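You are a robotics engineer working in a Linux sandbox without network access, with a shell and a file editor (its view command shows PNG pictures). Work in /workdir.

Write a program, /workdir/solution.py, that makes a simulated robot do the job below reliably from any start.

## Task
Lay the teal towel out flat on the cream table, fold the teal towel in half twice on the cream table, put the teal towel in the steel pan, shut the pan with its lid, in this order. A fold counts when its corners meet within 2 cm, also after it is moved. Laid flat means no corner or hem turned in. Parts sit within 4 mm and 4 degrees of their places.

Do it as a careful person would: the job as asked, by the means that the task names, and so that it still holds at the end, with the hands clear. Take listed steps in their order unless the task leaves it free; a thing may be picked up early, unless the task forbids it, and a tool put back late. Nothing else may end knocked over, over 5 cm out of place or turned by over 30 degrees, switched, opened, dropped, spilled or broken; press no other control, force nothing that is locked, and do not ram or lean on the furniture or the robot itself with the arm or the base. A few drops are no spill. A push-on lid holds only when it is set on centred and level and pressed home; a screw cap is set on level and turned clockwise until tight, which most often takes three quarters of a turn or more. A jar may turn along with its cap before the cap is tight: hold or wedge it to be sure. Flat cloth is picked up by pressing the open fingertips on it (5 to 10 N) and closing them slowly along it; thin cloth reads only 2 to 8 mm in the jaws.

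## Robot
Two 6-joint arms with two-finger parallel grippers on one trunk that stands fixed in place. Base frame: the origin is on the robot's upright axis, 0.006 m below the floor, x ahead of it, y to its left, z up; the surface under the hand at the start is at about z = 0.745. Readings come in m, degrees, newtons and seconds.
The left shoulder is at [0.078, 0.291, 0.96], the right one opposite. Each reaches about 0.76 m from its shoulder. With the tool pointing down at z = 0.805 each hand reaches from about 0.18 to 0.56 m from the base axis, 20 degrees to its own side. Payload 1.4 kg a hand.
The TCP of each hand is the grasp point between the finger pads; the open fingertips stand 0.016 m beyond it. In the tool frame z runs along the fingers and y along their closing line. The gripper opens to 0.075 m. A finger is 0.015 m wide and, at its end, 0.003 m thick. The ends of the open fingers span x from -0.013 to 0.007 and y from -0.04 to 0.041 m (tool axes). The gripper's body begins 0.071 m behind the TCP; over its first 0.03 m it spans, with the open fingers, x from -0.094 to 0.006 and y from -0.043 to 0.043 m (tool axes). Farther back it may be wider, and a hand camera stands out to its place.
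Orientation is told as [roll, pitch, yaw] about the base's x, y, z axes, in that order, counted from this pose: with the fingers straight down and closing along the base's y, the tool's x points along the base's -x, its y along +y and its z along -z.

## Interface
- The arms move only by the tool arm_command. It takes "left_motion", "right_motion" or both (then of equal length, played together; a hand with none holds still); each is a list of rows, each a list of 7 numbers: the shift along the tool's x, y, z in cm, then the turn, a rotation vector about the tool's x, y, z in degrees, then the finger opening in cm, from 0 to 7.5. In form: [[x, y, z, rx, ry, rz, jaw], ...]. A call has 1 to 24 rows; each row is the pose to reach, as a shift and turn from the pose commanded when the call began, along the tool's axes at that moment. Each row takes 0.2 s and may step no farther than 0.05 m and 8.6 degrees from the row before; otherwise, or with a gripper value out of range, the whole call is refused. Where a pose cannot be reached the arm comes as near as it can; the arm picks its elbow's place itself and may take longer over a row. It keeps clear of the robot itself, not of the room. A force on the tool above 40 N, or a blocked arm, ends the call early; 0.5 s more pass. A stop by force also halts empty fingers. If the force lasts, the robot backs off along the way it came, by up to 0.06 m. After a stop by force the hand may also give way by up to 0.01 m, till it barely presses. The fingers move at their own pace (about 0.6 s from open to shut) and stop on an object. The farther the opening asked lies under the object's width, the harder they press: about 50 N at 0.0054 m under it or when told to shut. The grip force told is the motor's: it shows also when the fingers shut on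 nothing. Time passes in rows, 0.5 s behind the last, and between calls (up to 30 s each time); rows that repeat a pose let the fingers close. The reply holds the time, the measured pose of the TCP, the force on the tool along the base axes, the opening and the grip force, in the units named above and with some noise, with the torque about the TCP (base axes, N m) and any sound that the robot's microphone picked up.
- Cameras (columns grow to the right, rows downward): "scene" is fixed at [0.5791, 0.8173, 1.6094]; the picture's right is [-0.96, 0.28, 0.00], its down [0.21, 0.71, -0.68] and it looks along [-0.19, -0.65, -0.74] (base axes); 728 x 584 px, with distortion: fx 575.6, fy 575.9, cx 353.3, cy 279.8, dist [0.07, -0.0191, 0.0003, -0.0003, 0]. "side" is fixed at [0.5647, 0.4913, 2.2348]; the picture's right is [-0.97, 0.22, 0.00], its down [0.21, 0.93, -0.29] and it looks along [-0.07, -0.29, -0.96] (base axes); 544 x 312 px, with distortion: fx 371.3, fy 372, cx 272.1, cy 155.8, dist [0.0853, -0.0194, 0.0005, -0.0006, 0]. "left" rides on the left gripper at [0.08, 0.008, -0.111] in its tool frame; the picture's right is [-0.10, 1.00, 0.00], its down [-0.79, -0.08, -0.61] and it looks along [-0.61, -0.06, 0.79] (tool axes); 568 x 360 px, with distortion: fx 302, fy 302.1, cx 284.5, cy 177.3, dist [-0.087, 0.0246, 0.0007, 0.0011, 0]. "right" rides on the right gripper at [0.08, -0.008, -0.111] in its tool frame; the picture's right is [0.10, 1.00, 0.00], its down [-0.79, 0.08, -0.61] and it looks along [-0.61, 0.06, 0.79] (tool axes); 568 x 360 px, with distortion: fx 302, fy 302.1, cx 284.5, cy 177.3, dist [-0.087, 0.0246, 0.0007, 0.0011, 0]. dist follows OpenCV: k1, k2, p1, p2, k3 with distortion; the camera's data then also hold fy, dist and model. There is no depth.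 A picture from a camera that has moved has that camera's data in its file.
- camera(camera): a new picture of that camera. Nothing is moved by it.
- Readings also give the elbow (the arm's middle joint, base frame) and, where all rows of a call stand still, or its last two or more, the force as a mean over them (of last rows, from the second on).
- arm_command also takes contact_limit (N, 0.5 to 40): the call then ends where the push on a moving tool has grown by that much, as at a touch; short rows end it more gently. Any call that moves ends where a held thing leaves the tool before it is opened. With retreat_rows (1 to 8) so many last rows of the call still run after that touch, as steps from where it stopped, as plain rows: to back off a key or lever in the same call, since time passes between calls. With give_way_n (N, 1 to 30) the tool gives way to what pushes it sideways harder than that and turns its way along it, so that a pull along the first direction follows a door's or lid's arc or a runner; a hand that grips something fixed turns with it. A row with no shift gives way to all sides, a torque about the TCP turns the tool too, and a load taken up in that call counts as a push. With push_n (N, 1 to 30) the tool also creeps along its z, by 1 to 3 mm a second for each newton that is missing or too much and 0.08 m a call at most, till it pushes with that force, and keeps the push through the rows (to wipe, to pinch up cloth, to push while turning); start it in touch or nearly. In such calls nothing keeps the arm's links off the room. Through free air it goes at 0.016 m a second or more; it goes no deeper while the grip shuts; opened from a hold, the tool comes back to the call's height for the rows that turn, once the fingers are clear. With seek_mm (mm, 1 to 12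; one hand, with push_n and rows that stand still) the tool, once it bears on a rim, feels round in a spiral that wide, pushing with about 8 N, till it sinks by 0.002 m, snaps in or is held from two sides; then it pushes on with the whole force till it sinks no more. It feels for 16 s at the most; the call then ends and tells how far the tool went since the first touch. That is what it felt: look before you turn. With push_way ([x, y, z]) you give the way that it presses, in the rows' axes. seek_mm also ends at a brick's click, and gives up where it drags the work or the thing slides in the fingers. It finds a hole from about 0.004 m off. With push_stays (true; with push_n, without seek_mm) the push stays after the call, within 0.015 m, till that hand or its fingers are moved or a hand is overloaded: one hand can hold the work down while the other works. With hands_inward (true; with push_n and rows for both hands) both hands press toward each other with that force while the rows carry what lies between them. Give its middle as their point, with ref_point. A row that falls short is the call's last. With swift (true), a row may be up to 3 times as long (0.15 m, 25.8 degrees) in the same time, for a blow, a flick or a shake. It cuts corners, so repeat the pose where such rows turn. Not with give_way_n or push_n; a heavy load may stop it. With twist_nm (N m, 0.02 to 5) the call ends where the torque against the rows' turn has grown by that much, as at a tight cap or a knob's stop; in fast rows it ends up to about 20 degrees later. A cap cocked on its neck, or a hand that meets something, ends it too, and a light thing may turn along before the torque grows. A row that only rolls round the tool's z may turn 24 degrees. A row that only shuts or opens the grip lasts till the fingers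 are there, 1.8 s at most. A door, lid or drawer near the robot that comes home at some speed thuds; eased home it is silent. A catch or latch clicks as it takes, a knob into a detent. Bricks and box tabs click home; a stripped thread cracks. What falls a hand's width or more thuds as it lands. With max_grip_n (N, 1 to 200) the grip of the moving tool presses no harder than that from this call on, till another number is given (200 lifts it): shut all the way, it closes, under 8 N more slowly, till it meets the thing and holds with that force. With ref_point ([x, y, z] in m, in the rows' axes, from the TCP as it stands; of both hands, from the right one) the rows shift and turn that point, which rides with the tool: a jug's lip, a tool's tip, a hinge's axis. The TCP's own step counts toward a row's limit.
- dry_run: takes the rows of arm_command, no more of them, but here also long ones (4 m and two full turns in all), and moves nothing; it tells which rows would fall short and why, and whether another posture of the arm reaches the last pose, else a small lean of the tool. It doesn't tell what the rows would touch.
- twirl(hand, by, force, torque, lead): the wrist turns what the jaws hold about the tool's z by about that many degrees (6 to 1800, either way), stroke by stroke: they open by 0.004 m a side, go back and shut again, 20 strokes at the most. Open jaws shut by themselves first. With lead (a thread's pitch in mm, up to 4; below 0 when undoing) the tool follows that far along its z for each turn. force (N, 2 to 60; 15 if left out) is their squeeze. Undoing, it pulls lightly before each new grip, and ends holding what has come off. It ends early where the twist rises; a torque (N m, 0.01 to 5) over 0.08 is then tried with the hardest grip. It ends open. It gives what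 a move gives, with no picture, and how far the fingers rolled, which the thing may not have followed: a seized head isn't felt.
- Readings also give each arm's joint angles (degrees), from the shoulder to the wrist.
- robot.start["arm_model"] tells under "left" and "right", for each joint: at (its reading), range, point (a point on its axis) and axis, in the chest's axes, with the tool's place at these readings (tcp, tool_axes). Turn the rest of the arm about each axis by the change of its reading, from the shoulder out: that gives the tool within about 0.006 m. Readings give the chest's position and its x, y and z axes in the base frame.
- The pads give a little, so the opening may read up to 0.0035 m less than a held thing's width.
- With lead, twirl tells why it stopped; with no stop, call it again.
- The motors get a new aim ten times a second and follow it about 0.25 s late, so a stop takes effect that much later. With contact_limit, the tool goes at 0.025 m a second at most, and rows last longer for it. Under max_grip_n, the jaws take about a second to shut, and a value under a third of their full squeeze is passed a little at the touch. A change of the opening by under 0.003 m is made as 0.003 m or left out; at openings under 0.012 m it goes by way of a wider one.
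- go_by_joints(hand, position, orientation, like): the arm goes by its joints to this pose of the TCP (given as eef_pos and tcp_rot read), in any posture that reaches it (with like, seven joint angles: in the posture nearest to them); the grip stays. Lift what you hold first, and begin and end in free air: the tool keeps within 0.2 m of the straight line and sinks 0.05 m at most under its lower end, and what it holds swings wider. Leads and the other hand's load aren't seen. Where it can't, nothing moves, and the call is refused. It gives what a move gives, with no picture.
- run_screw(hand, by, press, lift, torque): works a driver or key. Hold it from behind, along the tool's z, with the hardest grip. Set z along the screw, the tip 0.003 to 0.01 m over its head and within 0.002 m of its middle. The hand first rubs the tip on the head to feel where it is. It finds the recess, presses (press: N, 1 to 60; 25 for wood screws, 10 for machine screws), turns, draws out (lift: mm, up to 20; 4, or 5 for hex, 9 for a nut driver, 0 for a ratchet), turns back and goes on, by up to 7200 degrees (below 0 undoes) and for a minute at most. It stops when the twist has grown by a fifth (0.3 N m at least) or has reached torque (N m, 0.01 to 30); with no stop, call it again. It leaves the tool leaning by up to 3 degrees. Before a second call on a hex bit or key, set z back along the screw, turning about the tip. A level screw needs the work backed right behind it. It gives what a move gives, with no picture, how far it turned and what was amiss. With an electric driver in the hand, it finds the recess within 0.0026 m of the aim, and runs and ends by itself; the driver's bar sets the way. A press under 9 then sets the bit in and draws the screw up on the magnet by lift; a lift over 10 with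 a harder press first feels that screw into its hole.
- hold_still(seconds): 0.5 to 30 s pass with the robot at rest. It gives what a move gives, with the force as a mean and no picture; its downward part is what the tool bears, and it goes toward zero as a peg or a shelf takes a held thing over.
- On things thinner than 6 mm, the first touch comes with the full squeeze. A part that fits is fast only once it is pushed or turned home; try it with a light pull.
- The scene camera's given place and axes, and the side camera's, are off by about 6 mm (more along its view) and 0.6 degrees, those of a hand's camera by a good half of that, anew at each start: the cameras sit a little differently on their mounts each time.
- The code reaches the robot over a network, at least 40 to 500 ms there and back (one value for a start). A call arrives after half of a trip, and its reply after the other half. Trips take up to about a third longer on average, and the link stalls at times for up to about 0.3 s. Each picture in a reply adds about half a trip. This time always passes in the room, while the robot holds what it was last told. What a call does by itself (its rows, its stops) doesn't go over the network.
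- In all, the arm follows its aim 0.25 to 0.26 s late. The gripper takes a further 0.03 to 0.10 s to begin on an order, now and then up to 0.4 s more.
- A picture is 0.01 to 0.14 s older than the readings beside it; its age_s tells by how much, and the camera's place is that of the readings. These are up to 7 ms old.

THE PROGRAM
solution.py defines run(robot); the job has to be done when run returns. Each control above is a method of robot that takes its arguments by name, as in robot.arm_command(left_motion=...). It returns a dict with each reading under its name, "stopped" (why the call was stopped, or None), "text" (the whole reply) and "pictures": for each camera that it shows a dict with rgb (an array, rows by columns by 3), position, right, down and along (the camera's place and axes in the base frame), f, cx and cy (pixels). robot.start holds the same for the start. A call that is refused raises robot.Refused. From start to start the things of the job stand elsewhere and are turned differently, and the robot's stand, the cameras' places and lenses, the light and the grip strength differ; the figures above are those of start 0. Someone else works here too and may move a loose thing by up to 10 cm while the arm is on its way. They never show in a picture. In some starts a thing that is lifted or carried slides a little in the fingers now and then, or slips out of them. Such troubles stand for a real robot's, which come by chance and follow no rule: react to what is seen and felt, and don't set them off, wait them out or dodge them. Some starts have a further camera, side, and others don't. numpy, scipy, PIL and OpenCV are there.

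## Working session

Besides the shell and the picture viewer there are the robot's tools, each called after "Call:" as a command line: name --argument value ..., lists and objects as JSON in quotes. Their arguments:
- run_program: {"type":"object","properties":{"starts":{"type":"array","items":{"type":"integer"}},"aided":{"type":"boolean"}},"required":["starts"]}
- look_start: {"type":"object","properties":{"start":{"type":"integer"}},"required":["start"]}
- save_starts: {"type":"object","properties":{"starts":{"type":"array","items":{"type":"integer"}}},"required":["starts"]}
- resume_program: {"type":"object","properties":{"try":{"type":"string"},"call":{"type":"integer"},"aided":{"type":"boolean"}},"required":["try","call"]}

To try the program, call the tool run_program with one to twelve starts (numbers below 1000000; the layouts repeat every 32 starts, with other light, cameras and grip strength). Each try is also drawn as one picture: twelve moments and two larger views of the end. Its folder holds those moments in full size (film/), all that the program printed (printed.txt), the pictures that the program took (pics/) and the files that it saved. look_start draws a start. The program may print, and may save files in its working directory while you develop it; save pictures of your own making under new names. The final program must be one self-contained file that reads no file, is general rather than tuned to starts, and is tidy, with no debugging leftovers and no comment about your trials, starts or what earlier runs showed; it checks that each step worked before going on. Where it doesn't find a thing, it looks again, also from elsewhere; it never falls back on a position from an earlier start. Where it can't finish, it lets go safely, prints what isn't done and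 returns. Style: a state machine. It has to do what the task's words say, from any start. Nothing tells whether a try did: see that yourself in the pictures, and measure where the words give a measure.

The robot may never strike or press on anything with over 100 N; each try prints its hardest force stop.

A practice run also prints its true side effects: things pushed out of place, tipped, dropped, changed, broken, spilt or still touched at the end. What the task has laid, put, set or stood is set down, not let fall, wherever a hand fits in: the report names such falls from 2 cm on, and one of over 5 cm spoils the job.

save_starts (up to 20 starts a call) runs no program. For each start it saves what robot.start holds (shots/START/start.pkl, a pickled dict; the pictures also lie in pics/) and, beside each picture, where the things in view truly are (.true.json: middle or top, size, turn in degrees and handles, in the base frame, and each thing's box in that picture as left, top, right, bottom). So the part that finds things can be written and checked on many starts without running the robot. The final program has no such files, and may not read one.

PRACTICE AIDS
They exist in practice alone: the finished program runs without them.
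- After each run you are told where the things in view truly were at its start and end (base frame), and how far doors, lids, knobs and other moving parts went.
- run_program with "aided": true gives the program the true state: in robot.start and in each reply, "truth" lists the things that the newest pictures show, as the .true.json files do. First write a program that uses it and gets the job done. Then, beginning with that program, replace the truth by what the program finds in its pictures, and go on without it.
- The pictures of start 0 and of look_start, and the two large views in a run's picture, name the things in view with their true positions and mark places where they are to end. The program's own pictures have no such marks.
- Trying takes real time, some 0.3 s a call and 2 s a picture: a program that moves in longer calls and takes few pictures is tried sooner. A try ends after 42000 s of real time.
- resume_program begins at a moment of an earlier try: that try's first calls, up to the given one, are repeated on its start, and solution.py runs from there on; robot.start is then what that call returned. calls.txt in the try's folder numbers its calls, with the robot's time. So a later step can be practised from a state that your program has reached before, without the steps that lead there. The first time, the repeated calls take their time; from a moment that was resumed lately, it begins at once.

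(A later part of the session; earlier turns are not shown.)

View /workdir/dev/t.png

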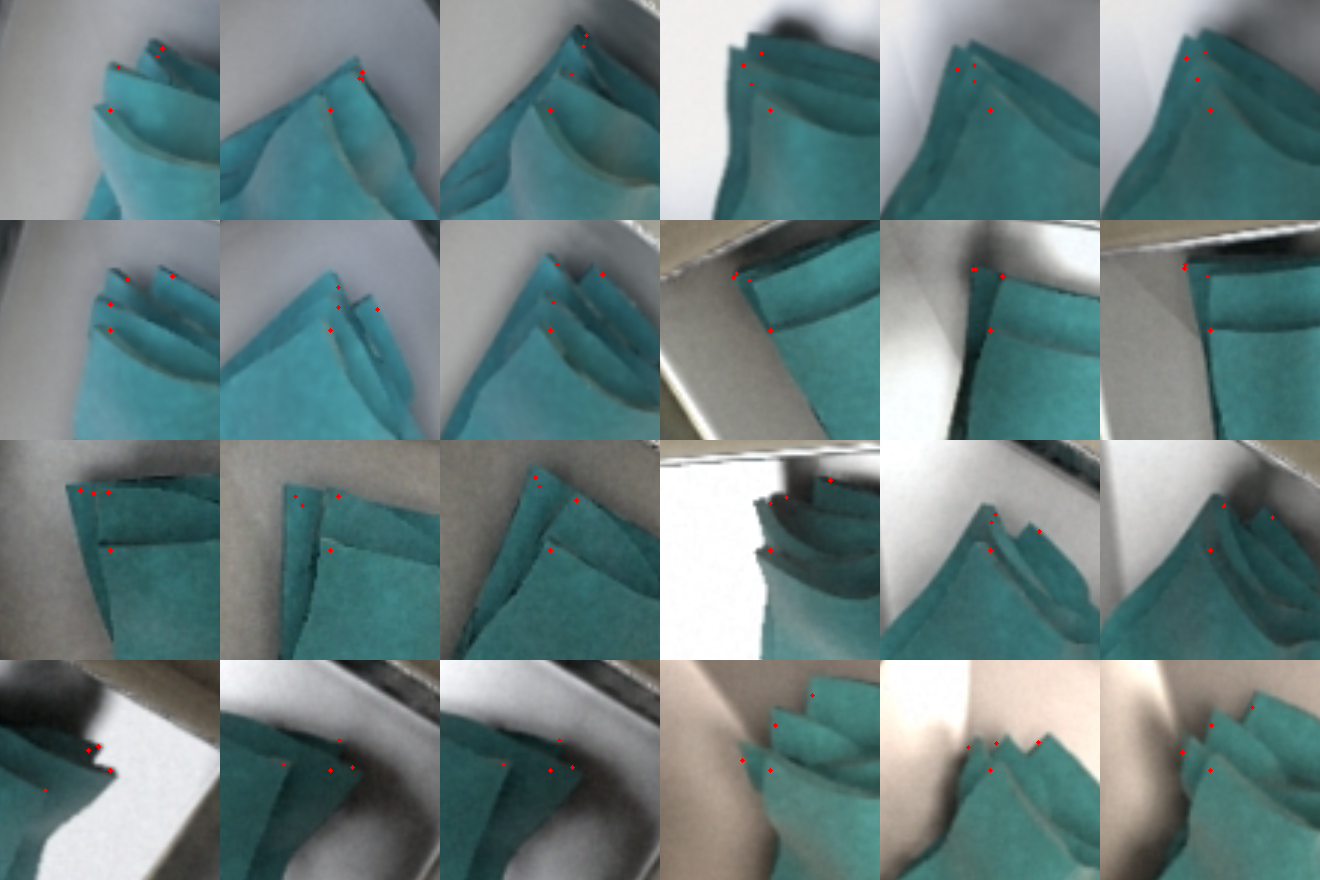

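```bash
cd /workdir && cat src/80_job.py
```

```text
# ---------------------------------------------------------------- the job

class State(Enum):
    CALIBRATE = auto()
    CLEAR_SITE = auto()
    INSPECT = auto()
    GRAB = auto()
    TAKE_TAIL = auto()
    HAND_OVER = auto()
    STRETCH = auto()
    TAKE_FLAP = auto()
    TAKE_HEM = auto()
    LAY_OUT = auto()
    SMOOTH = auto()
    FOLD_ONCE = auto()
    UNFOLD = auto()
    FOLD_AGAIN = auto()
    CHECK_FOLD = auto()
    TIDY = auto()
    DRAG_NEAR = auto()
    STOW = auto()
    CHECK_PAN = auto()
    FETCH_LID = auto()
    SHUT_PAN = auto()
    CHECK_LID = auto()
    FREE_LID = auto()
    RECOVER = auto()
    GIVE_UP = auto()
    DONE = auto()


class Job:
    """The state machine. Each state is the method of its name, which gives the next state."""

    MOST_VISITS, MOST_SECONDS = 120, 7000
    MOST_OFFSET, MOST_SPREAD = 0.0135, 0.018  # between corners, after the first and after the second fold
    MENDABLE_SPREAD = 0.026
    LEAST_HANG, DIAGONAL_HANG = 0.27, 0.445

    def __init__(self, robot):
        self.body = Body(robot)
        self.scene = Scene(self.body)
        self.hands = Hands(self.body, self.scene)
        self.bundle = Bundle(self.body, self.scene, self.hands)
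        self.lid = Lid(self.body, self.scene, self.hands)
        self.state = State.CALIBRATE
        self.visits = Counter()
        self.failures = []        # the states that have failed since the last fold, in their order
        self.site = None          # where the towel is worked on
        self.shape = None         # the towel as it was last inspected
        self.folds = 0            # how many folds it should have
        self.holder = None        # the hand that has held it longer
        self.hang = 0.0           # how far it hung from that hand
        self.tails = 0            # how many lowest corners were taken since it was picked up
        self.hems = []            # the long sides by which it has been laid out: 1 the far one, -1 the near one
        self.end = -1             # at which end the four corners were brought together: 1 the left one, -1 the right one
        self.laid = None          # the place of the twice folded towel; its x axis points to the side with the hems
        self.covered = []         # where its lower corners were seen before the others were laid on them
        self.tidied = 0           # how often its corners have been squeezed together where it lies
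        self.missed = []          # where the towel was last tried to be picked up
        self.smoothed = self.stowed = False

    def run(self):
        while self.state is not State.DONE:
            self.visits[self.state] += 1
            if self.visits[self.state] > self.MOST_VISITS or self.body.readings["t"] > self.MOST_SECONDS + 1000 * self.stowed:
                self.state = State.GIVE_UP
            try:
                self.state = getattr(self, self.state.name.lower())()
            except StepFailed as failure:
                print(f"{self.state.name}: {failure}")
                self.failures.append(self.state)
                self.state = State.RECOVER

    # ---- helpers

    def both(self, *steps, aside=0.0):
        """Ways for both hands from steps of (x on the site, height, span between the hands), no farther than they reach."""
        def places(x, height, span):
            pair = {hand: self.site.to_base([x, aside + SIDE[hand] * span / 2, height]) for hand in HANDS}
            too_far = x > -0.1 and any(length(pair[hand] - SHOULDER[hand]) > 0.71 for hand in HANDS)
            return places(x - 0.01, height, span) if too_far else pair

        return {hand: np.array([places(*step)[hand] for step in steps]) for hand in HANDS}

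    def pointing(self, degrees):
        """Yaws that make held corners point outward, by that angle from straight ahead."""
        return {hand: self.site.yaw + SIDE[hand] * degrees * DEG + self.hands.corner_yaw[hand] for hand in HANDS}

    def outline(self, pictures, height, whole=False):
        return Outline(pictures, self.scene.table_z + height, self.site.p, 0.65, whole)

    def side_view(self, hand, stack):
        """The same layers as seen from low down beyond their end, where the lowest one shows; None if they can't be."""
        picture = self.scene.low_view(hand, stack.corner, stack.out)
        with suppress(StepFailed):
            return picture and Stack(picture, self.scene.table_z + 0.003, stack.corner, stack.out, stack.side)

    def pair(self, hand, corner, out, side, radius=0.05):
        """The outer of two corners that the first fold has brought together, and how far inward of it the other is."""
        above = Stack(self.scene.close_view(hand, corner), self.scene.table_z + 0.008, corner, out, side, radius)
        corner, offset, low = above.corner, np.ptp(above.corners(0.024, CLOTH / 2) @ side), self.side_view(hand, above)
        dbg_pair(above.corner, out, side, offset, low and low.notch())
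        if low:
            corner, offset = corner + side * ((low.corner - corner) @ side) / 2, max(offset, low.notch())
        return corner, offset

    def judge_corners(self, shape, hand, if_met):
        """See whether all layers of the twice folded towel end together, as most of three looks show; gives the next state."""
        corner, out, stacks = shape.corners[1, self.end], self.end * shape.along, []
        self.laid = level_pose(corner - TOWEL_HALF / 2 @ [shape.across, out], self.scene.table_z, shape.yaw)
        for slant in (0.25 * out - 0.2 * shape.across, -0.05 * out + 0.1 * shape.across, 0.25 * out + 0.1 * shape.across):
            stacks.append(Stack(self.scene.close_view(hand, corner, slant), self.scene.table_z + 0.018, corner, out, shape.across))
        gap = np.median([spread(np.vstack([stack.corners(0.045, 0.009), *self.covered])) for stack in stacks])
        low = None if self.in_pan() else self.side_view(hand, stacks[-1])
        dbg("stacks", [mm(spread(stack.corners(0.045, 0.009))) for stack in stacks], [mm(stack.notch()) for stack in stacks])
        dbg_stack(gap, shape, self.end, stacks[-1].notch(), low and low.notch(), 0)
        gap, self.covered = max(gap, (low or stacks[-1]).notch()), []
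        if gap < self.MOST_SPREAD:
            return if_met
        return State.TIDY if gap < self.MENDABLE_SPREAD and self.tidied < 2 and not self.in_pan() else self.begin_anew()

    def in_pan(self):
        return outside(self.scene.places["pan"], OUTER_HALF, self.laid.p[:2]) < 0

    def pinch_hem(self, hem):
        """Pinch both corners of a long side."""
        self.hems.append(hem)
        for hand in HANDS:
            out = unit(hem * self.shape.across + SIDE[hand] * self.shape.along)
            self.hands.pinch_tip(hand, self.shape.corners[hem, SIDE[hand]], out)

    def begin_anew(self):
        self.folds, self.hems = 0, []
        return State.INSPECT

    def hanging_length(self, hand):
        """How far the towel hangs down from a hand, as the other hand sees it; the scene camera adds depth."""
        body, tip, other = self.body, self.body.tip(hand), OTHER[hand]
        body.travel({other: np.r_[bearing(tip - SHOULDER[other]), WATCHING]}, JAW_OPEN)
        body.wait(1.0)
        pictures, grid = [body.look(name) for name in ("scene", other)], plan_grid(tip, 0, 0.12, 0.008)
        depth = (grid - tip[:2]) @ unit((tip - pictures[1].camera.p)[:2])
        for drop in np.arange(0.52, 0.15, -0.005):
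            afar, close = (sample(p.towel, p.project(at_height(grid, tip[2] - drop))) > 0 for p in pictures)
            if np.sum(close & (afar & (depth < 0.06) | (np.abs(depth + 0.03) < 0.01))) >= 4:
                dbg("hang", mm(drop), mm(tip - true_corners()[true_corners()[:, 2].argmin()]))
                return max(drop, self.LEAST_HANG)
        return self.LEAST_HANG

    # ---- states: getting ready

    def calibrate(self):
        self.scene.calibrate()
        return State.CLEAR_SITE

    def clear_site(self):
        """Choose where to work, and move the lid aside if it is in the way."""
        scene = self.scene
        picture = scene.overview((scene.places["lid"].p + scene.places["pan"].p) / 2)
        self.site = choose_site(scene.table, scene.places["pan"])
        move = self.lid.plan_parking(self.site, self.outline(scene.showing_towel([picture]), 0.025, whole=True))
        if move is None:
            return State.INSPECT
        self.lid.shift(move)
        return State.CLEAR_SITE

    def inspect(self):
        """See how the towel lies, and decide from that what comes next."""
        scene, site = self.scene, self.site
        pictures = [scene.overview(site.p)]
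        if self.folds < 2:
            pictures += [scene.view(hand, site.to_base([-0.03, SIDE[hand] * 0.14, 0]), 0.4) for hand in HANDS]
        else:
            pictures += [scene.view("right", self.laid.p, 0.4)]
        pictures = scene.showing_towel(pictures)

        def shape_seen(beside=None):
            return Shape(scene.survey(pictures, CLOTH / 2 * 2 ** self.folds, site.p, beside), site.yaw)

        self.shape = shape = shape_seen(scene.places["pan"] if self.folds or self.hems else None)
        dbg_shape(shape)
        self.folds = next((folds for folds in range(self.folds, 0, -1) if shape.is_neat(folds)), 0)
        if self.folds == 2:
            return State.CHECK_FOLD
        if self.folds == 1:
            return State.UNFOLD if self.failures.count(State.FOLD_AGAIN) > 1 else State.FOLD_AGAIN
        if length(choose_site(scene.table, scene.places["pan"]).p - site.p) > 0.025:
            return State.CLEAR_SITE
        if abs(shape.yaw - site.yaw) < 20 * DEG:
            if not self.smoothed and shape.outline.area > 0.112 and min(shape.widths) < 0.285:
                return State.SMOOTH
            if shape.is_neat(0):
                return State.FOLD_ONCE
        if abs(shape.yaw - site.yaw) < 45 * DEG and shape.open_hem(self.hems):
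            return State.TAKE_HEM
        self.shape = shape_seen()
        return State.GRAB

    # ---- states: spreading the towel

    def grab(self):
        """Pinch the heap where it sticks out and a hand gets at it easily; failing that, anywhere."""
        outline, hands = self.shape.outline, self.hands
        tips = [outline.tip(heading(angle)) for angle in np.arange(0, 360, 30) * DEG]
        inner = [(spot, None) for spot in outline.cells[::len(outline.cells) // 40 + 1] if outline.angle_at(spot, 0.025) > 6]

        def cost(option):
            hand, (spot, out) = option
            crowding = max(0.0, 0.06 - abs(outside(self.scene.places["pan"], OUTER_HALF, spot)))
            overhang = max(0.0, outside(self.scene.table, TABLE_HALF, spot) + 0.02)
            return (0.1 * outline.angle_at(spot) + (out is None) + abs(length(spot - SHOULDER[hand][:2]) - 0.36)
                    + 5 * (crowding + overhang + max(0.0, 0.26 - spot[0]))
                    + 0.6 * sum(length(spot - tried) < 0.05 for tried in self.missed))

        for hand, (spot, out) in sorted(itertools.product(HANDS, tips + inner), key=cost):
            if hands.gets_at(hand, spot if out is None else spot - 0.04 * out):
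                self.missed.append(spot)
                self.body.travel({OTHER[hand]: rest_posture(OTHER[hand], 10 * DEG)})
                if out is None:
                    hands.pinch_spot(hand, spot)
                else:
                    hands.pinch_tip(hand, spot, out)
                self.holder, self.tails, self.missed, self.hems = hand, 0, [], []
                return State.TAKE_TAIL
        raise StepFailed("the towel is out of reach")

    def take_tail(self):
        """Let the towel hang, trail its lowest corner out on the table, and pinch that with the other hand."""
        body, hands, site, hand, other = self.body, self.hands, self.site, self.holder, OTHER[self.holder]
        side, shoulder = SIDE[hand], SHOULDER[hand][:2]
        homeward = np.clip(-side * site.p[1] - 0.03, 0, 0.12)
        start, end = site.to_base([[-0.04, side * (y + homeward), 0] for y in (-0.17, 0.2)])[:, :2]
        start = shoulder + (start - shoulder) * min(1.0, 0.6 / length(start - shoulder))
        way, middle = unit(end - start), 0.65 * start + 0.35 * end
        hands.carry({hand: [body.tip(hand) + UP * 0.05] + [at_height(middle, site.p[2] + z) for z in (0.36, 0.57)]},
                    0.5, self.pointing(135))
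        self.hang = self.hanging_length(hand)
        body.travel({other: rest_posture(other, 15 * DEG)})
        travel = np.linspace(0, length(end - start), 4)
        heights = np.sqrt(np.maximum((self.hang + np.array([0.04, -0.03, -0.035, -0.035])) ** 2 - travel ** 2, 0.12 ** 2))
        path = np.column_stack([start + travel[:, None] * way, site.p[2] + heights])
        hands.carry({hand: np.vstack([path, at_height(end, site.p[2] + min(heights[-1], 0.19))])}, 0.6)

        def tail():
            return self.outline([self.scene.view(other, start + 0.08 * way, 0.33)], CLOTH, whole=True).tip(-way)

        self.tails += 1
        if self.hang > self.DIAGONAL_HANG or self.tails > 1:
            tip, out = tail()
            if length(tip - end) > 0.27:
                hands.pinch_lone_tip(other, tip, out)
                return State.STRETCH
        hands.carry({hand: [at_height(end + 0.02 * way, site.p[2] + 0.035)]})
        hands.let_go({hand: UP * 0.12})
        body.travel({hand: rest_posture(hand, 15 * DEG)}, JAW_OPEN)
        hands.pinch_lone_tip(other, *tail())
        self.holder = other
        return State.TAKE_TAIL

    def hand_over(self):
        """Go on with the corner just taken, and give up the older grip."""
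        old, new = self.holder, OTHER[self.holder]
        side = SIDE[old]
        self.hands.carry({new: self.site.to_base([[-0.04, -side * 0.05, 0.36]]),
                          old: self.site.to_base([[-0.04, side * 0.15, 0.36 - 0.4 * self.hang]])}, yaws=self.pointing(135))
        self.hands.let_go({old: self.site.axes @ [0, side * 0.09, 0.03]})
        self.body.travel({old: rest_posture(old, 10 * DEG)}, JAW_OPEN)
        self.holder = new
        return State.TAKE_TAIL

    def stretch(self):
        """Pull the towel taut between the hands: the span tells whether they hold opposite corners."""
        self.hands.carry(self.both((-0.06, 0.28, 0.3), (-0.11, 0.3, 0.36)), yaws=self.pointing(110))
        span = self.hands.tighten(0.55)
        dbg("span", span)
        if span > 0.465:
            return State.TAKE_FLAP
        if self.tails < 5:
            return State.HAND_OVER
        raise StepFailed("the hands don't get hold of opposite corners")

    def take_flap(self):
        """Lay the towel down along its diagonal, and move one hand to the corner of the half that lies on top."""
        body, site = self.body, self.site
        span = length(body.tip("left") - body.tip("right"))
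        self.hands.carry(self.both((-0.13, 0.25, span), (-0.03, 0.18, span), (0.14, 0.04, span)))
        pictures = [body.look(name) for name in HANDS + ("scene",)]
< truncated lines 292-294 >
...       outs = {hand: unit(leftward(along) + SIDE[hand] * 0.25 * along) for hand in HANDS}
        tips = {hand: sum(ends.values()) / 2 + 0.185 * leftward(along) + SIDE[hand] * 0.097 * along for hand in HANDS}
        for hand in HANDS:
            with suppress(StepFailed):
                corner = outline.corner(outs[hand], tips[hand], 0.08)
                if np.all(length(outline.cut_off - corner) > 0.012):
                    tips[hand] = corner

        def contrast(hand):
            way = unit(ends[OTHER[hand]] - SIDE[hand] * 0.03 * along - tips[hand])
            return sum(hem_contrast(p, site.p[2] + 1.5 * CLOTH, tips[hand] + 0.14 * way, tips[hand] + 0.24 * way) for p in pictures)

        hand = max(HANDS, key=contrast)
        dbg("contrast", np.array([contrast(h) for h in HANDS], float))
        self.hands.let_go({hand: site.axes @ [0, SIDE[hand] * 0.03, 0.1]})
        self.hands.pinch_tip(hand, tips[hand], outs[hand])
        self.hems = [-1]
        return State.LAY_OUT

    def take_hem(self):
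        self.pinch_hem(self.shape.open_hem(self.hems))
        return State.LAY_OUT

    def lay_out(self):
        """Let the towel hang from a long side, draw it out over the table, and smooth the held corners."""
        hands, hem = self.hands, self.hems[-1]
        hands.carry(self.both((0, 0.2, 0.31), (0.03 - 0.14 * hem, 0.34, 0.33)), 0.6, self.pointing(90 - 45 * hem))
        span = hands.tighten(0.47)
        dbg("span", span)
        if not 0.33 < span < 0.43:
            raise StepFailed("the hands don't hold a long side")
        steps = ((-0.21, 0.3), (-0.2, 0.26), (-0.12, 0.23), (-0.02, 0.185), (0.075, 0.1), (0.15, 0.02))
        hands.carry(self.both(*[(0.035 + x * hem, height, span) for x, height in steps]), 0.5)
        hands.put_down({hand: (self.site.axes @ [hem * 0.03, SIDE[hand] * 0.025, 0])[:2] for hand in HANDS})
        self.smoothed = False
        return State.INSPECT

    def smooth(self):
        """Draw the corners of one long side outward, which takes the last ridges out."""
        shape = self.shape
        side = 1 if self.site.from_base(at_height(shape.centre, 0))[0] < 0.01 else -1
        self.hands.smooth({hand: shape.corners[side, SIDE[hand]] - 0.022 * (side * shape.across + SIDE[hand] * shape.along) for hand in HANDS},
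                          {hand: 0.035 * side * shape.across + 0.012 * SIDE[hand] * shape.along for hand in HANDS})
        self.smoothed = True
        return State.INSPECT

    # ---- states: folding

    def fold_once(self):
        """Lift the towel by the middles of its short sides, so that it hangs doubled, and draw it down on the table."""
        body, hands, site, corners = self.body, self.hands, self.site, self.shape.corners
        for hand in HANDS:
            hands.pinch_middle(hand, corners[-1, SIDE[hand]], corners[1, SIDE[hand]])
        span = length(body.tip("left") - body.tip("right"))
        room = {name: outside(place, OUTER_HALF, border(site.p, site.yaw, TOWEL_HALF)).min()
                for name, place in self.scene.places.items()}
        aside = -max(0.0, min(0.065 - room["lid"], room["pan"] - 0.012)) if site.p[1] > -0.05 else max(0.0, room["lid"] - 0.01)
        hands.carry(self.both((0.02, 0.12, span), (0.07, 0.2, span), aside=aside), 0.5,
                    {hand: site.yaw - SIDE[hand] * np.pi / 2 for hand in HANDS})
        span = hands.tighten(0.46)
        # While the hems land, the fingers point ahead; else the upper layer, on the inside of the bend, comes out longer.
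        steps = np.array([(0.14, 0.17, 80), (0.13, 0.14, 80), (0.06, 0.112, 80), (0.01, 0.075, 65), (-0.04, 0.035, 45), (-0.09, 0.02, 28)])
        nearer = np.clip(site.p[0] - 0.415, 0, 0.05)
        hands.carry(self.both(*[(x - nearer, height, span) for x, height, _ in steps], aside=aside), 0.4,
                    tipping=np.outer(steps[:, 2] * DEG, -site.axes[:, 1]))
        body.move({hand: [(None, 0.025), (None, 0.04)] + [(body.aimed_pose(hand).shifted(site.axes @ [x, SIDE[hand] * 0.005, z]), 0.04)
                                                          for x, z in ((-0.008, 0.02), (-0.008, 0.05), (0.02, 0.12))] for hand in HANDS}, 0.4)
        self.folds, self.failures, self.hems = 1, [], []
        return State.INSPECT

    def unfold(self):
        """Pinch the corners of the upper layer alone, to lay the doubled towel out again."""
        self.folds, self.hems = 0, []
        self.pinch_hem(1)
        if max(map(self.body.opening, HANDS)) > Hands.THICK:
            raise StepFailed("the lower layer came along")
        return State.LAY_OUT

    def plan_second_fold(self):
        """The grip, how far it drags the towel so that the hands can work at the other end, and its tilt there."""
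        hands, corners, options = self.hands, self.shape.corners, []
        stower = self.bundle.stower()
        for hand, lean in itertools.product(HANDS, (0, 6, -6, 12, 20)):
            grip = EndGrip(hand, int(SIDE[hand]), lean * DEG)
            out = unit(corners[1, grip.end] - corners[1, -grip.end])
            inward = grip.end * leftward(out)
            if hands.can_take(grip, corners[1, grip.end] + inward * grip.FROM_CORNER, out):
                for drag in np.arange(0.03, 0.36, 0.01):
                    corner = corners[1, -grip.end] + out * drag
                    crease = corner + out * TOWEL_HALF[1] + np.outer(np.linspace(0, TOWEL_HALF[0], 8), inward)
                    room = min(outside(place, OUTER_HALF, crease).min() for place in self.scene.places.values())
                    cost = 1.5 * abs(lean) + 600 * max(0.0, 0.012 - room) + 10 * drag
                    options += [(cost + (tilt + 40) ** 2 / 35 + 12 * (taker != stower), grip, out, inward, corner, tilt, taker)
                                for tilt in range(-40, -9, 5) for taker in (stower, hand)]
        for _, grip, out, inward, corner, tilt, taker in sorted(options, key=lambda option: option[0]):
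            place = level_pose(corner + TOWEL_HALF / 2 @ [inward, out] + 0.015 * unit(corner - SHOULDER[taker][:2]), self.scene.table_z, bearing(-inward))
            if (hands.can_lay(grip, corner + inward * grip.FROM_CORNER - 0.005 * out, 0.024, bearing(out), tilt)
                    and any(self.bundle.grips(taker, -grip.end, place))):
                return grip, out, corner, tilt
        raise StepFailed("the towel lies out of reach for the second fold")

    def fold_again(self):
        """Lay one end of the doubled towel on the other."""
        body, scene, hands, corners = self.body, self.scene, self.hands, self.shape.corners
        grip, out, target, tilt = self.plan_second_fold()
        hand, other, inward, angle = grip.hand, OTHER[grip.hand], grip.end * leftward(out), bearing(out)
        corner, upper_offset = self.pair(hand, corners[1, grip.end], out, -inward)
        if upper_offset > self.MOST_OFFSET:
            return State.UNFOLD
        hands.take_end(grip, corner, out)
        dbg_held(hand, out)
        start, top = body.tip(hand)[:2], target + inward * grip.FROM_CORNER + out * 0.3
        hands.carry_end(grip, [(start, 0.025, angle, grip.TILT), (start + out * 0.04, 0.02, angle, grip.TILT),
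                               (0.7 * start + 0.3 * top + out * 0.03, 0.11, angle, 20), (top, 0.21, angle, 0)], 0.5)
        target, lower_offset = self.pair(other, target, -out, -inward, 0.11)
        body.travel({other: rest_posture(other, 10 * DEG)})

        def descent(*steps):
            goal = grip.letting_go(target + inward * (lower_offset - upper_offset) / 2, out)
            return [(goal + out * way, height, angle, share * tilt) for way, height, share in steps]

        hands.carry_end(grip, [(top, 0.21, angle, 0), *descent((0.128, 0.14, 0.6), (0.055, 0.075, 1))], 0.4)
        # The last of the way goes by this hand's own camera, which errs as its fingers do.
        before = target
        with suppress(StepFailed):
            seen = self.outline([scene.without_walls(body.look(hand))], 1.6 * CLOTH).corner(-out - inward, target, 0.035)
            target = seen if length(seen - target) < 0.018 else target
        dbg("fold2", hand, round(grip.lean / DEG), tilt, mm(target), "shift", mm([(target - before) @ -out, (target - before) @ -inward]), "open", body.opening(hand))
        hands.carry_end(grip, descent((0.048, 0.07, 1), (0.013, 0.04, 1), (0, 0.024, 1)), 0.4)
        dbg_held(hand, out)
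        hands.release(hand, -out, ((0, 0.01), (0, 0.01), (0.02, 0.014), (0.025, 0.08)), 0.03)
        self.folds, self.failures, self.end = 2, [], -grip.end
        self.covered, self.tidied = [before, before + inward * lower_offset], 0
        self.laid = level_pose(target + TOWEL_HALF / 2 @ [inward, out], scene.table_z, bearing(-inward))
        return State.INSPECT

    def check_fold(self):
        return self.judge_corners(self.shape, HANDS[self.end < 0], State.STOW)

    def tidy(self):
        """Squeeze the four corners together."""
        self.tidied += 1
        return State.INSPECT if self.bundle.tidy(self.end, self.laid) else self.begin_anew()

    # ---- states: the pan

    def drag_near(self):
        """Draw the folded towel to where the hand that can reach the pan gets at it."""
        grip, goal = self.bundle.plan_drag(self.end, self.laid)
        dbg("drag", grip, mm(goal.p - self.laid.p), round(goal.yaw / DEG))
        self.bundle.drag(grip, self.laid, goal)
        self.laid = goal
        return State.INSPECT

    def stow(self):
        """Carry the folded towel by its open corner, and lay it down along the pan."""
        bundle = self.bundle
        self.scene.find("pan")
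        plan = bundle.plan(bundle.grips(bundle.stower(), self.end, self.laid))
        if plan is None:
            return State.DRAG_NEAR
        grip, goal, poses = plan
        dbg("stow", grip, mm(goal.p), round(goal.yaw / DEG), round(bundle.landing(grip, goal)[0]))
        place = bundle.take(grip, self.laid)
        if self.body.opening(grip.hand) < bundle.FULL:
            bundle.let_go(grip.hand)
            raise StepFailed("the fingers didn't get hold of all layers")
        self.folds = 0
        bundle.lift(grip, place, poses[0])
        if self.scene.has_moved("pan"):
            plan = bundle.plan([grip])
            if plan is None:
                raise StepFailed("the pan has been moved")
            _, goal, poses = plan
        bundle.lay(grip.hand, poses)
        dbg_end("off", grip, goal)
        self.laid, self.folds = goal, 2
        return State.CHECK_PAN

    def check_pan(self):
        """All of the towel has to lie inside the pan, still folded."""
        scene = self.scene
        pan = scene.find("pan")
        pictures = [scene.without_walls(scene.view("right", pan.p + self.laid.axes[:, 0] * x, 0.42)) for x in (-0.05, 0.06)]
        shape = Shape(self.outline(pictures, 2 * CLOTH), self.laid.yaw)
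        dbg_shape(shape)
        dbg("inpan", mm(self.laid.from_base(at_height(shape.centre, 0))[:2] * [1, self.end]), round(wrap(shape.yaw - self.laid.yaw) / DEG) * self.end, len(shape.outline.cut_off))
        if outside(pan, OUTER_HALF, shape.outline.cells).max() > 0 or not shape.is_neat(2):
            return self.begin_anew()
        return self.judge_corners(shape, "right", State.FETCH_LID)

    def fetch_lid(self):
        """Bring the lid to where one hand can take it to the pan with ease."""
        self.stowed = True
        self.scene.find("lid")
        direct = self.lid.plan_to_pan()
        if direct and (direct.cost < 0.8 or direct.hand == self.scene.nearer_hand(direct.goal.p)):
            return State.SHUT_PAN
        self.lid.shift(self.lid.plan_relay())
        return State.FETCH_LID

    def shut_pan(self):
        self.body.travel({"left": rest_posture("left", 30 * DEG)})
        self.scene.find("pan")
        move = self.lid.plan_to_pan()
        if move is None:
            return State.FETCH_LID
        self.lid.shut(move)
        return State.CHECK_LID

    def check_lid(self):
        """The lid was felt to sink home; see that it has stayed there, and take the hands clear."""
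        knob = self.lid.knob_over_pan()
        dbg_final()
        if knob is not None and length((knob - self.scene.places["pan"].p)[:2]) > 0.025:
            return State.FREE_LID
        for hand in HANDS:
            self.body.draw_in(hand)
        return State.DONE

    def free_lid(self):
        """If the lid has come to lie on the pan without being seated, take it back to the table."""
        knob = None if self.lid.lies_on_table() else self.lid.knob_over_pan()
        if knob is not None:
            pan = self.scene.places["pan"].p
            self.lid.take_off(knob, pan + 0.39 * unit(at_height([0.4, 0.1] - pan[:2], 0)))
        return State.FETCH_LID

    # ---- states: when something went wrong

    def recover(self):
        """Put down what is held, draw the arms in, and go on from what has been done so far."""
        self.free_hands()
        if self.scene.table is None:
            return State.CALIBRATE
        if self.stowed:
            return State.FREE_LID
        failed = self.failures[-1]
        if self.failures.count(failed) % 3 == 0:
            self.begin_anew()
        if self.folds == 0:
            return State.CLEAR_SITE
        return State.CHECK_PAN if self.folds == 2 and self.in_pan() else State.INSPECT

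    def give_up(self):
        self.free_hands()
        steps = ("lay the towel out flat and fold it", "fold it again", "put it in the pan", "shut the pan")
        print("Not done: " + "; ".join(steps[self.folds + self.stowed:]))
        return State.DONE

    def free_hands(self):
        """First the empty hands, so that they are out of the way of the others."""
        body = self.body
        holding = [hand for hand in HANDS if body.holds(hand)]
        self.withdraw([hand for hand in HANDS if hand not in holding])
        with suppress(StepFailed):
            if holding and body.opening(holding[0]) > Lid.KNOB_WIDTHS[0]:
                self.lid.put_back(holding[0])
            elif holding:
                self.put_back(holding)
        self.withdraw(holding)

    def raised(self, hand, height):
        """The place of the fingertips, if they rise to at least that height."""
        tip = self.body.tip(hand)
        return at_height(tip, max(tip[2], self.scene.table_z + height))

    def withdraw(self, hands):
        for hand in hands:
            with suppress(StepFailed):
                self.hands.let_go({hand: self.raised(hand, 0.16) - self.body.tip(hand)})
        for hand in hands:
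            self.body.draw_in(hand)

    def put_back(self, holding):
        """Lay the towel down on the site."""
        ways = self.both(*(((0, 0.45, -0.2), (0, 0.03, 0.26)) if len(holding) == 1 else
                           ((-0.02, 0.3, 0.24), (0.02, 0.03, 0.24))))
        self.hands.carry({hand: np.vstack([self.raised(hand, 0.1), ways[hand]]) for hand in holding}, 0.5)


def run(robot):
    Job(robot).run()
```

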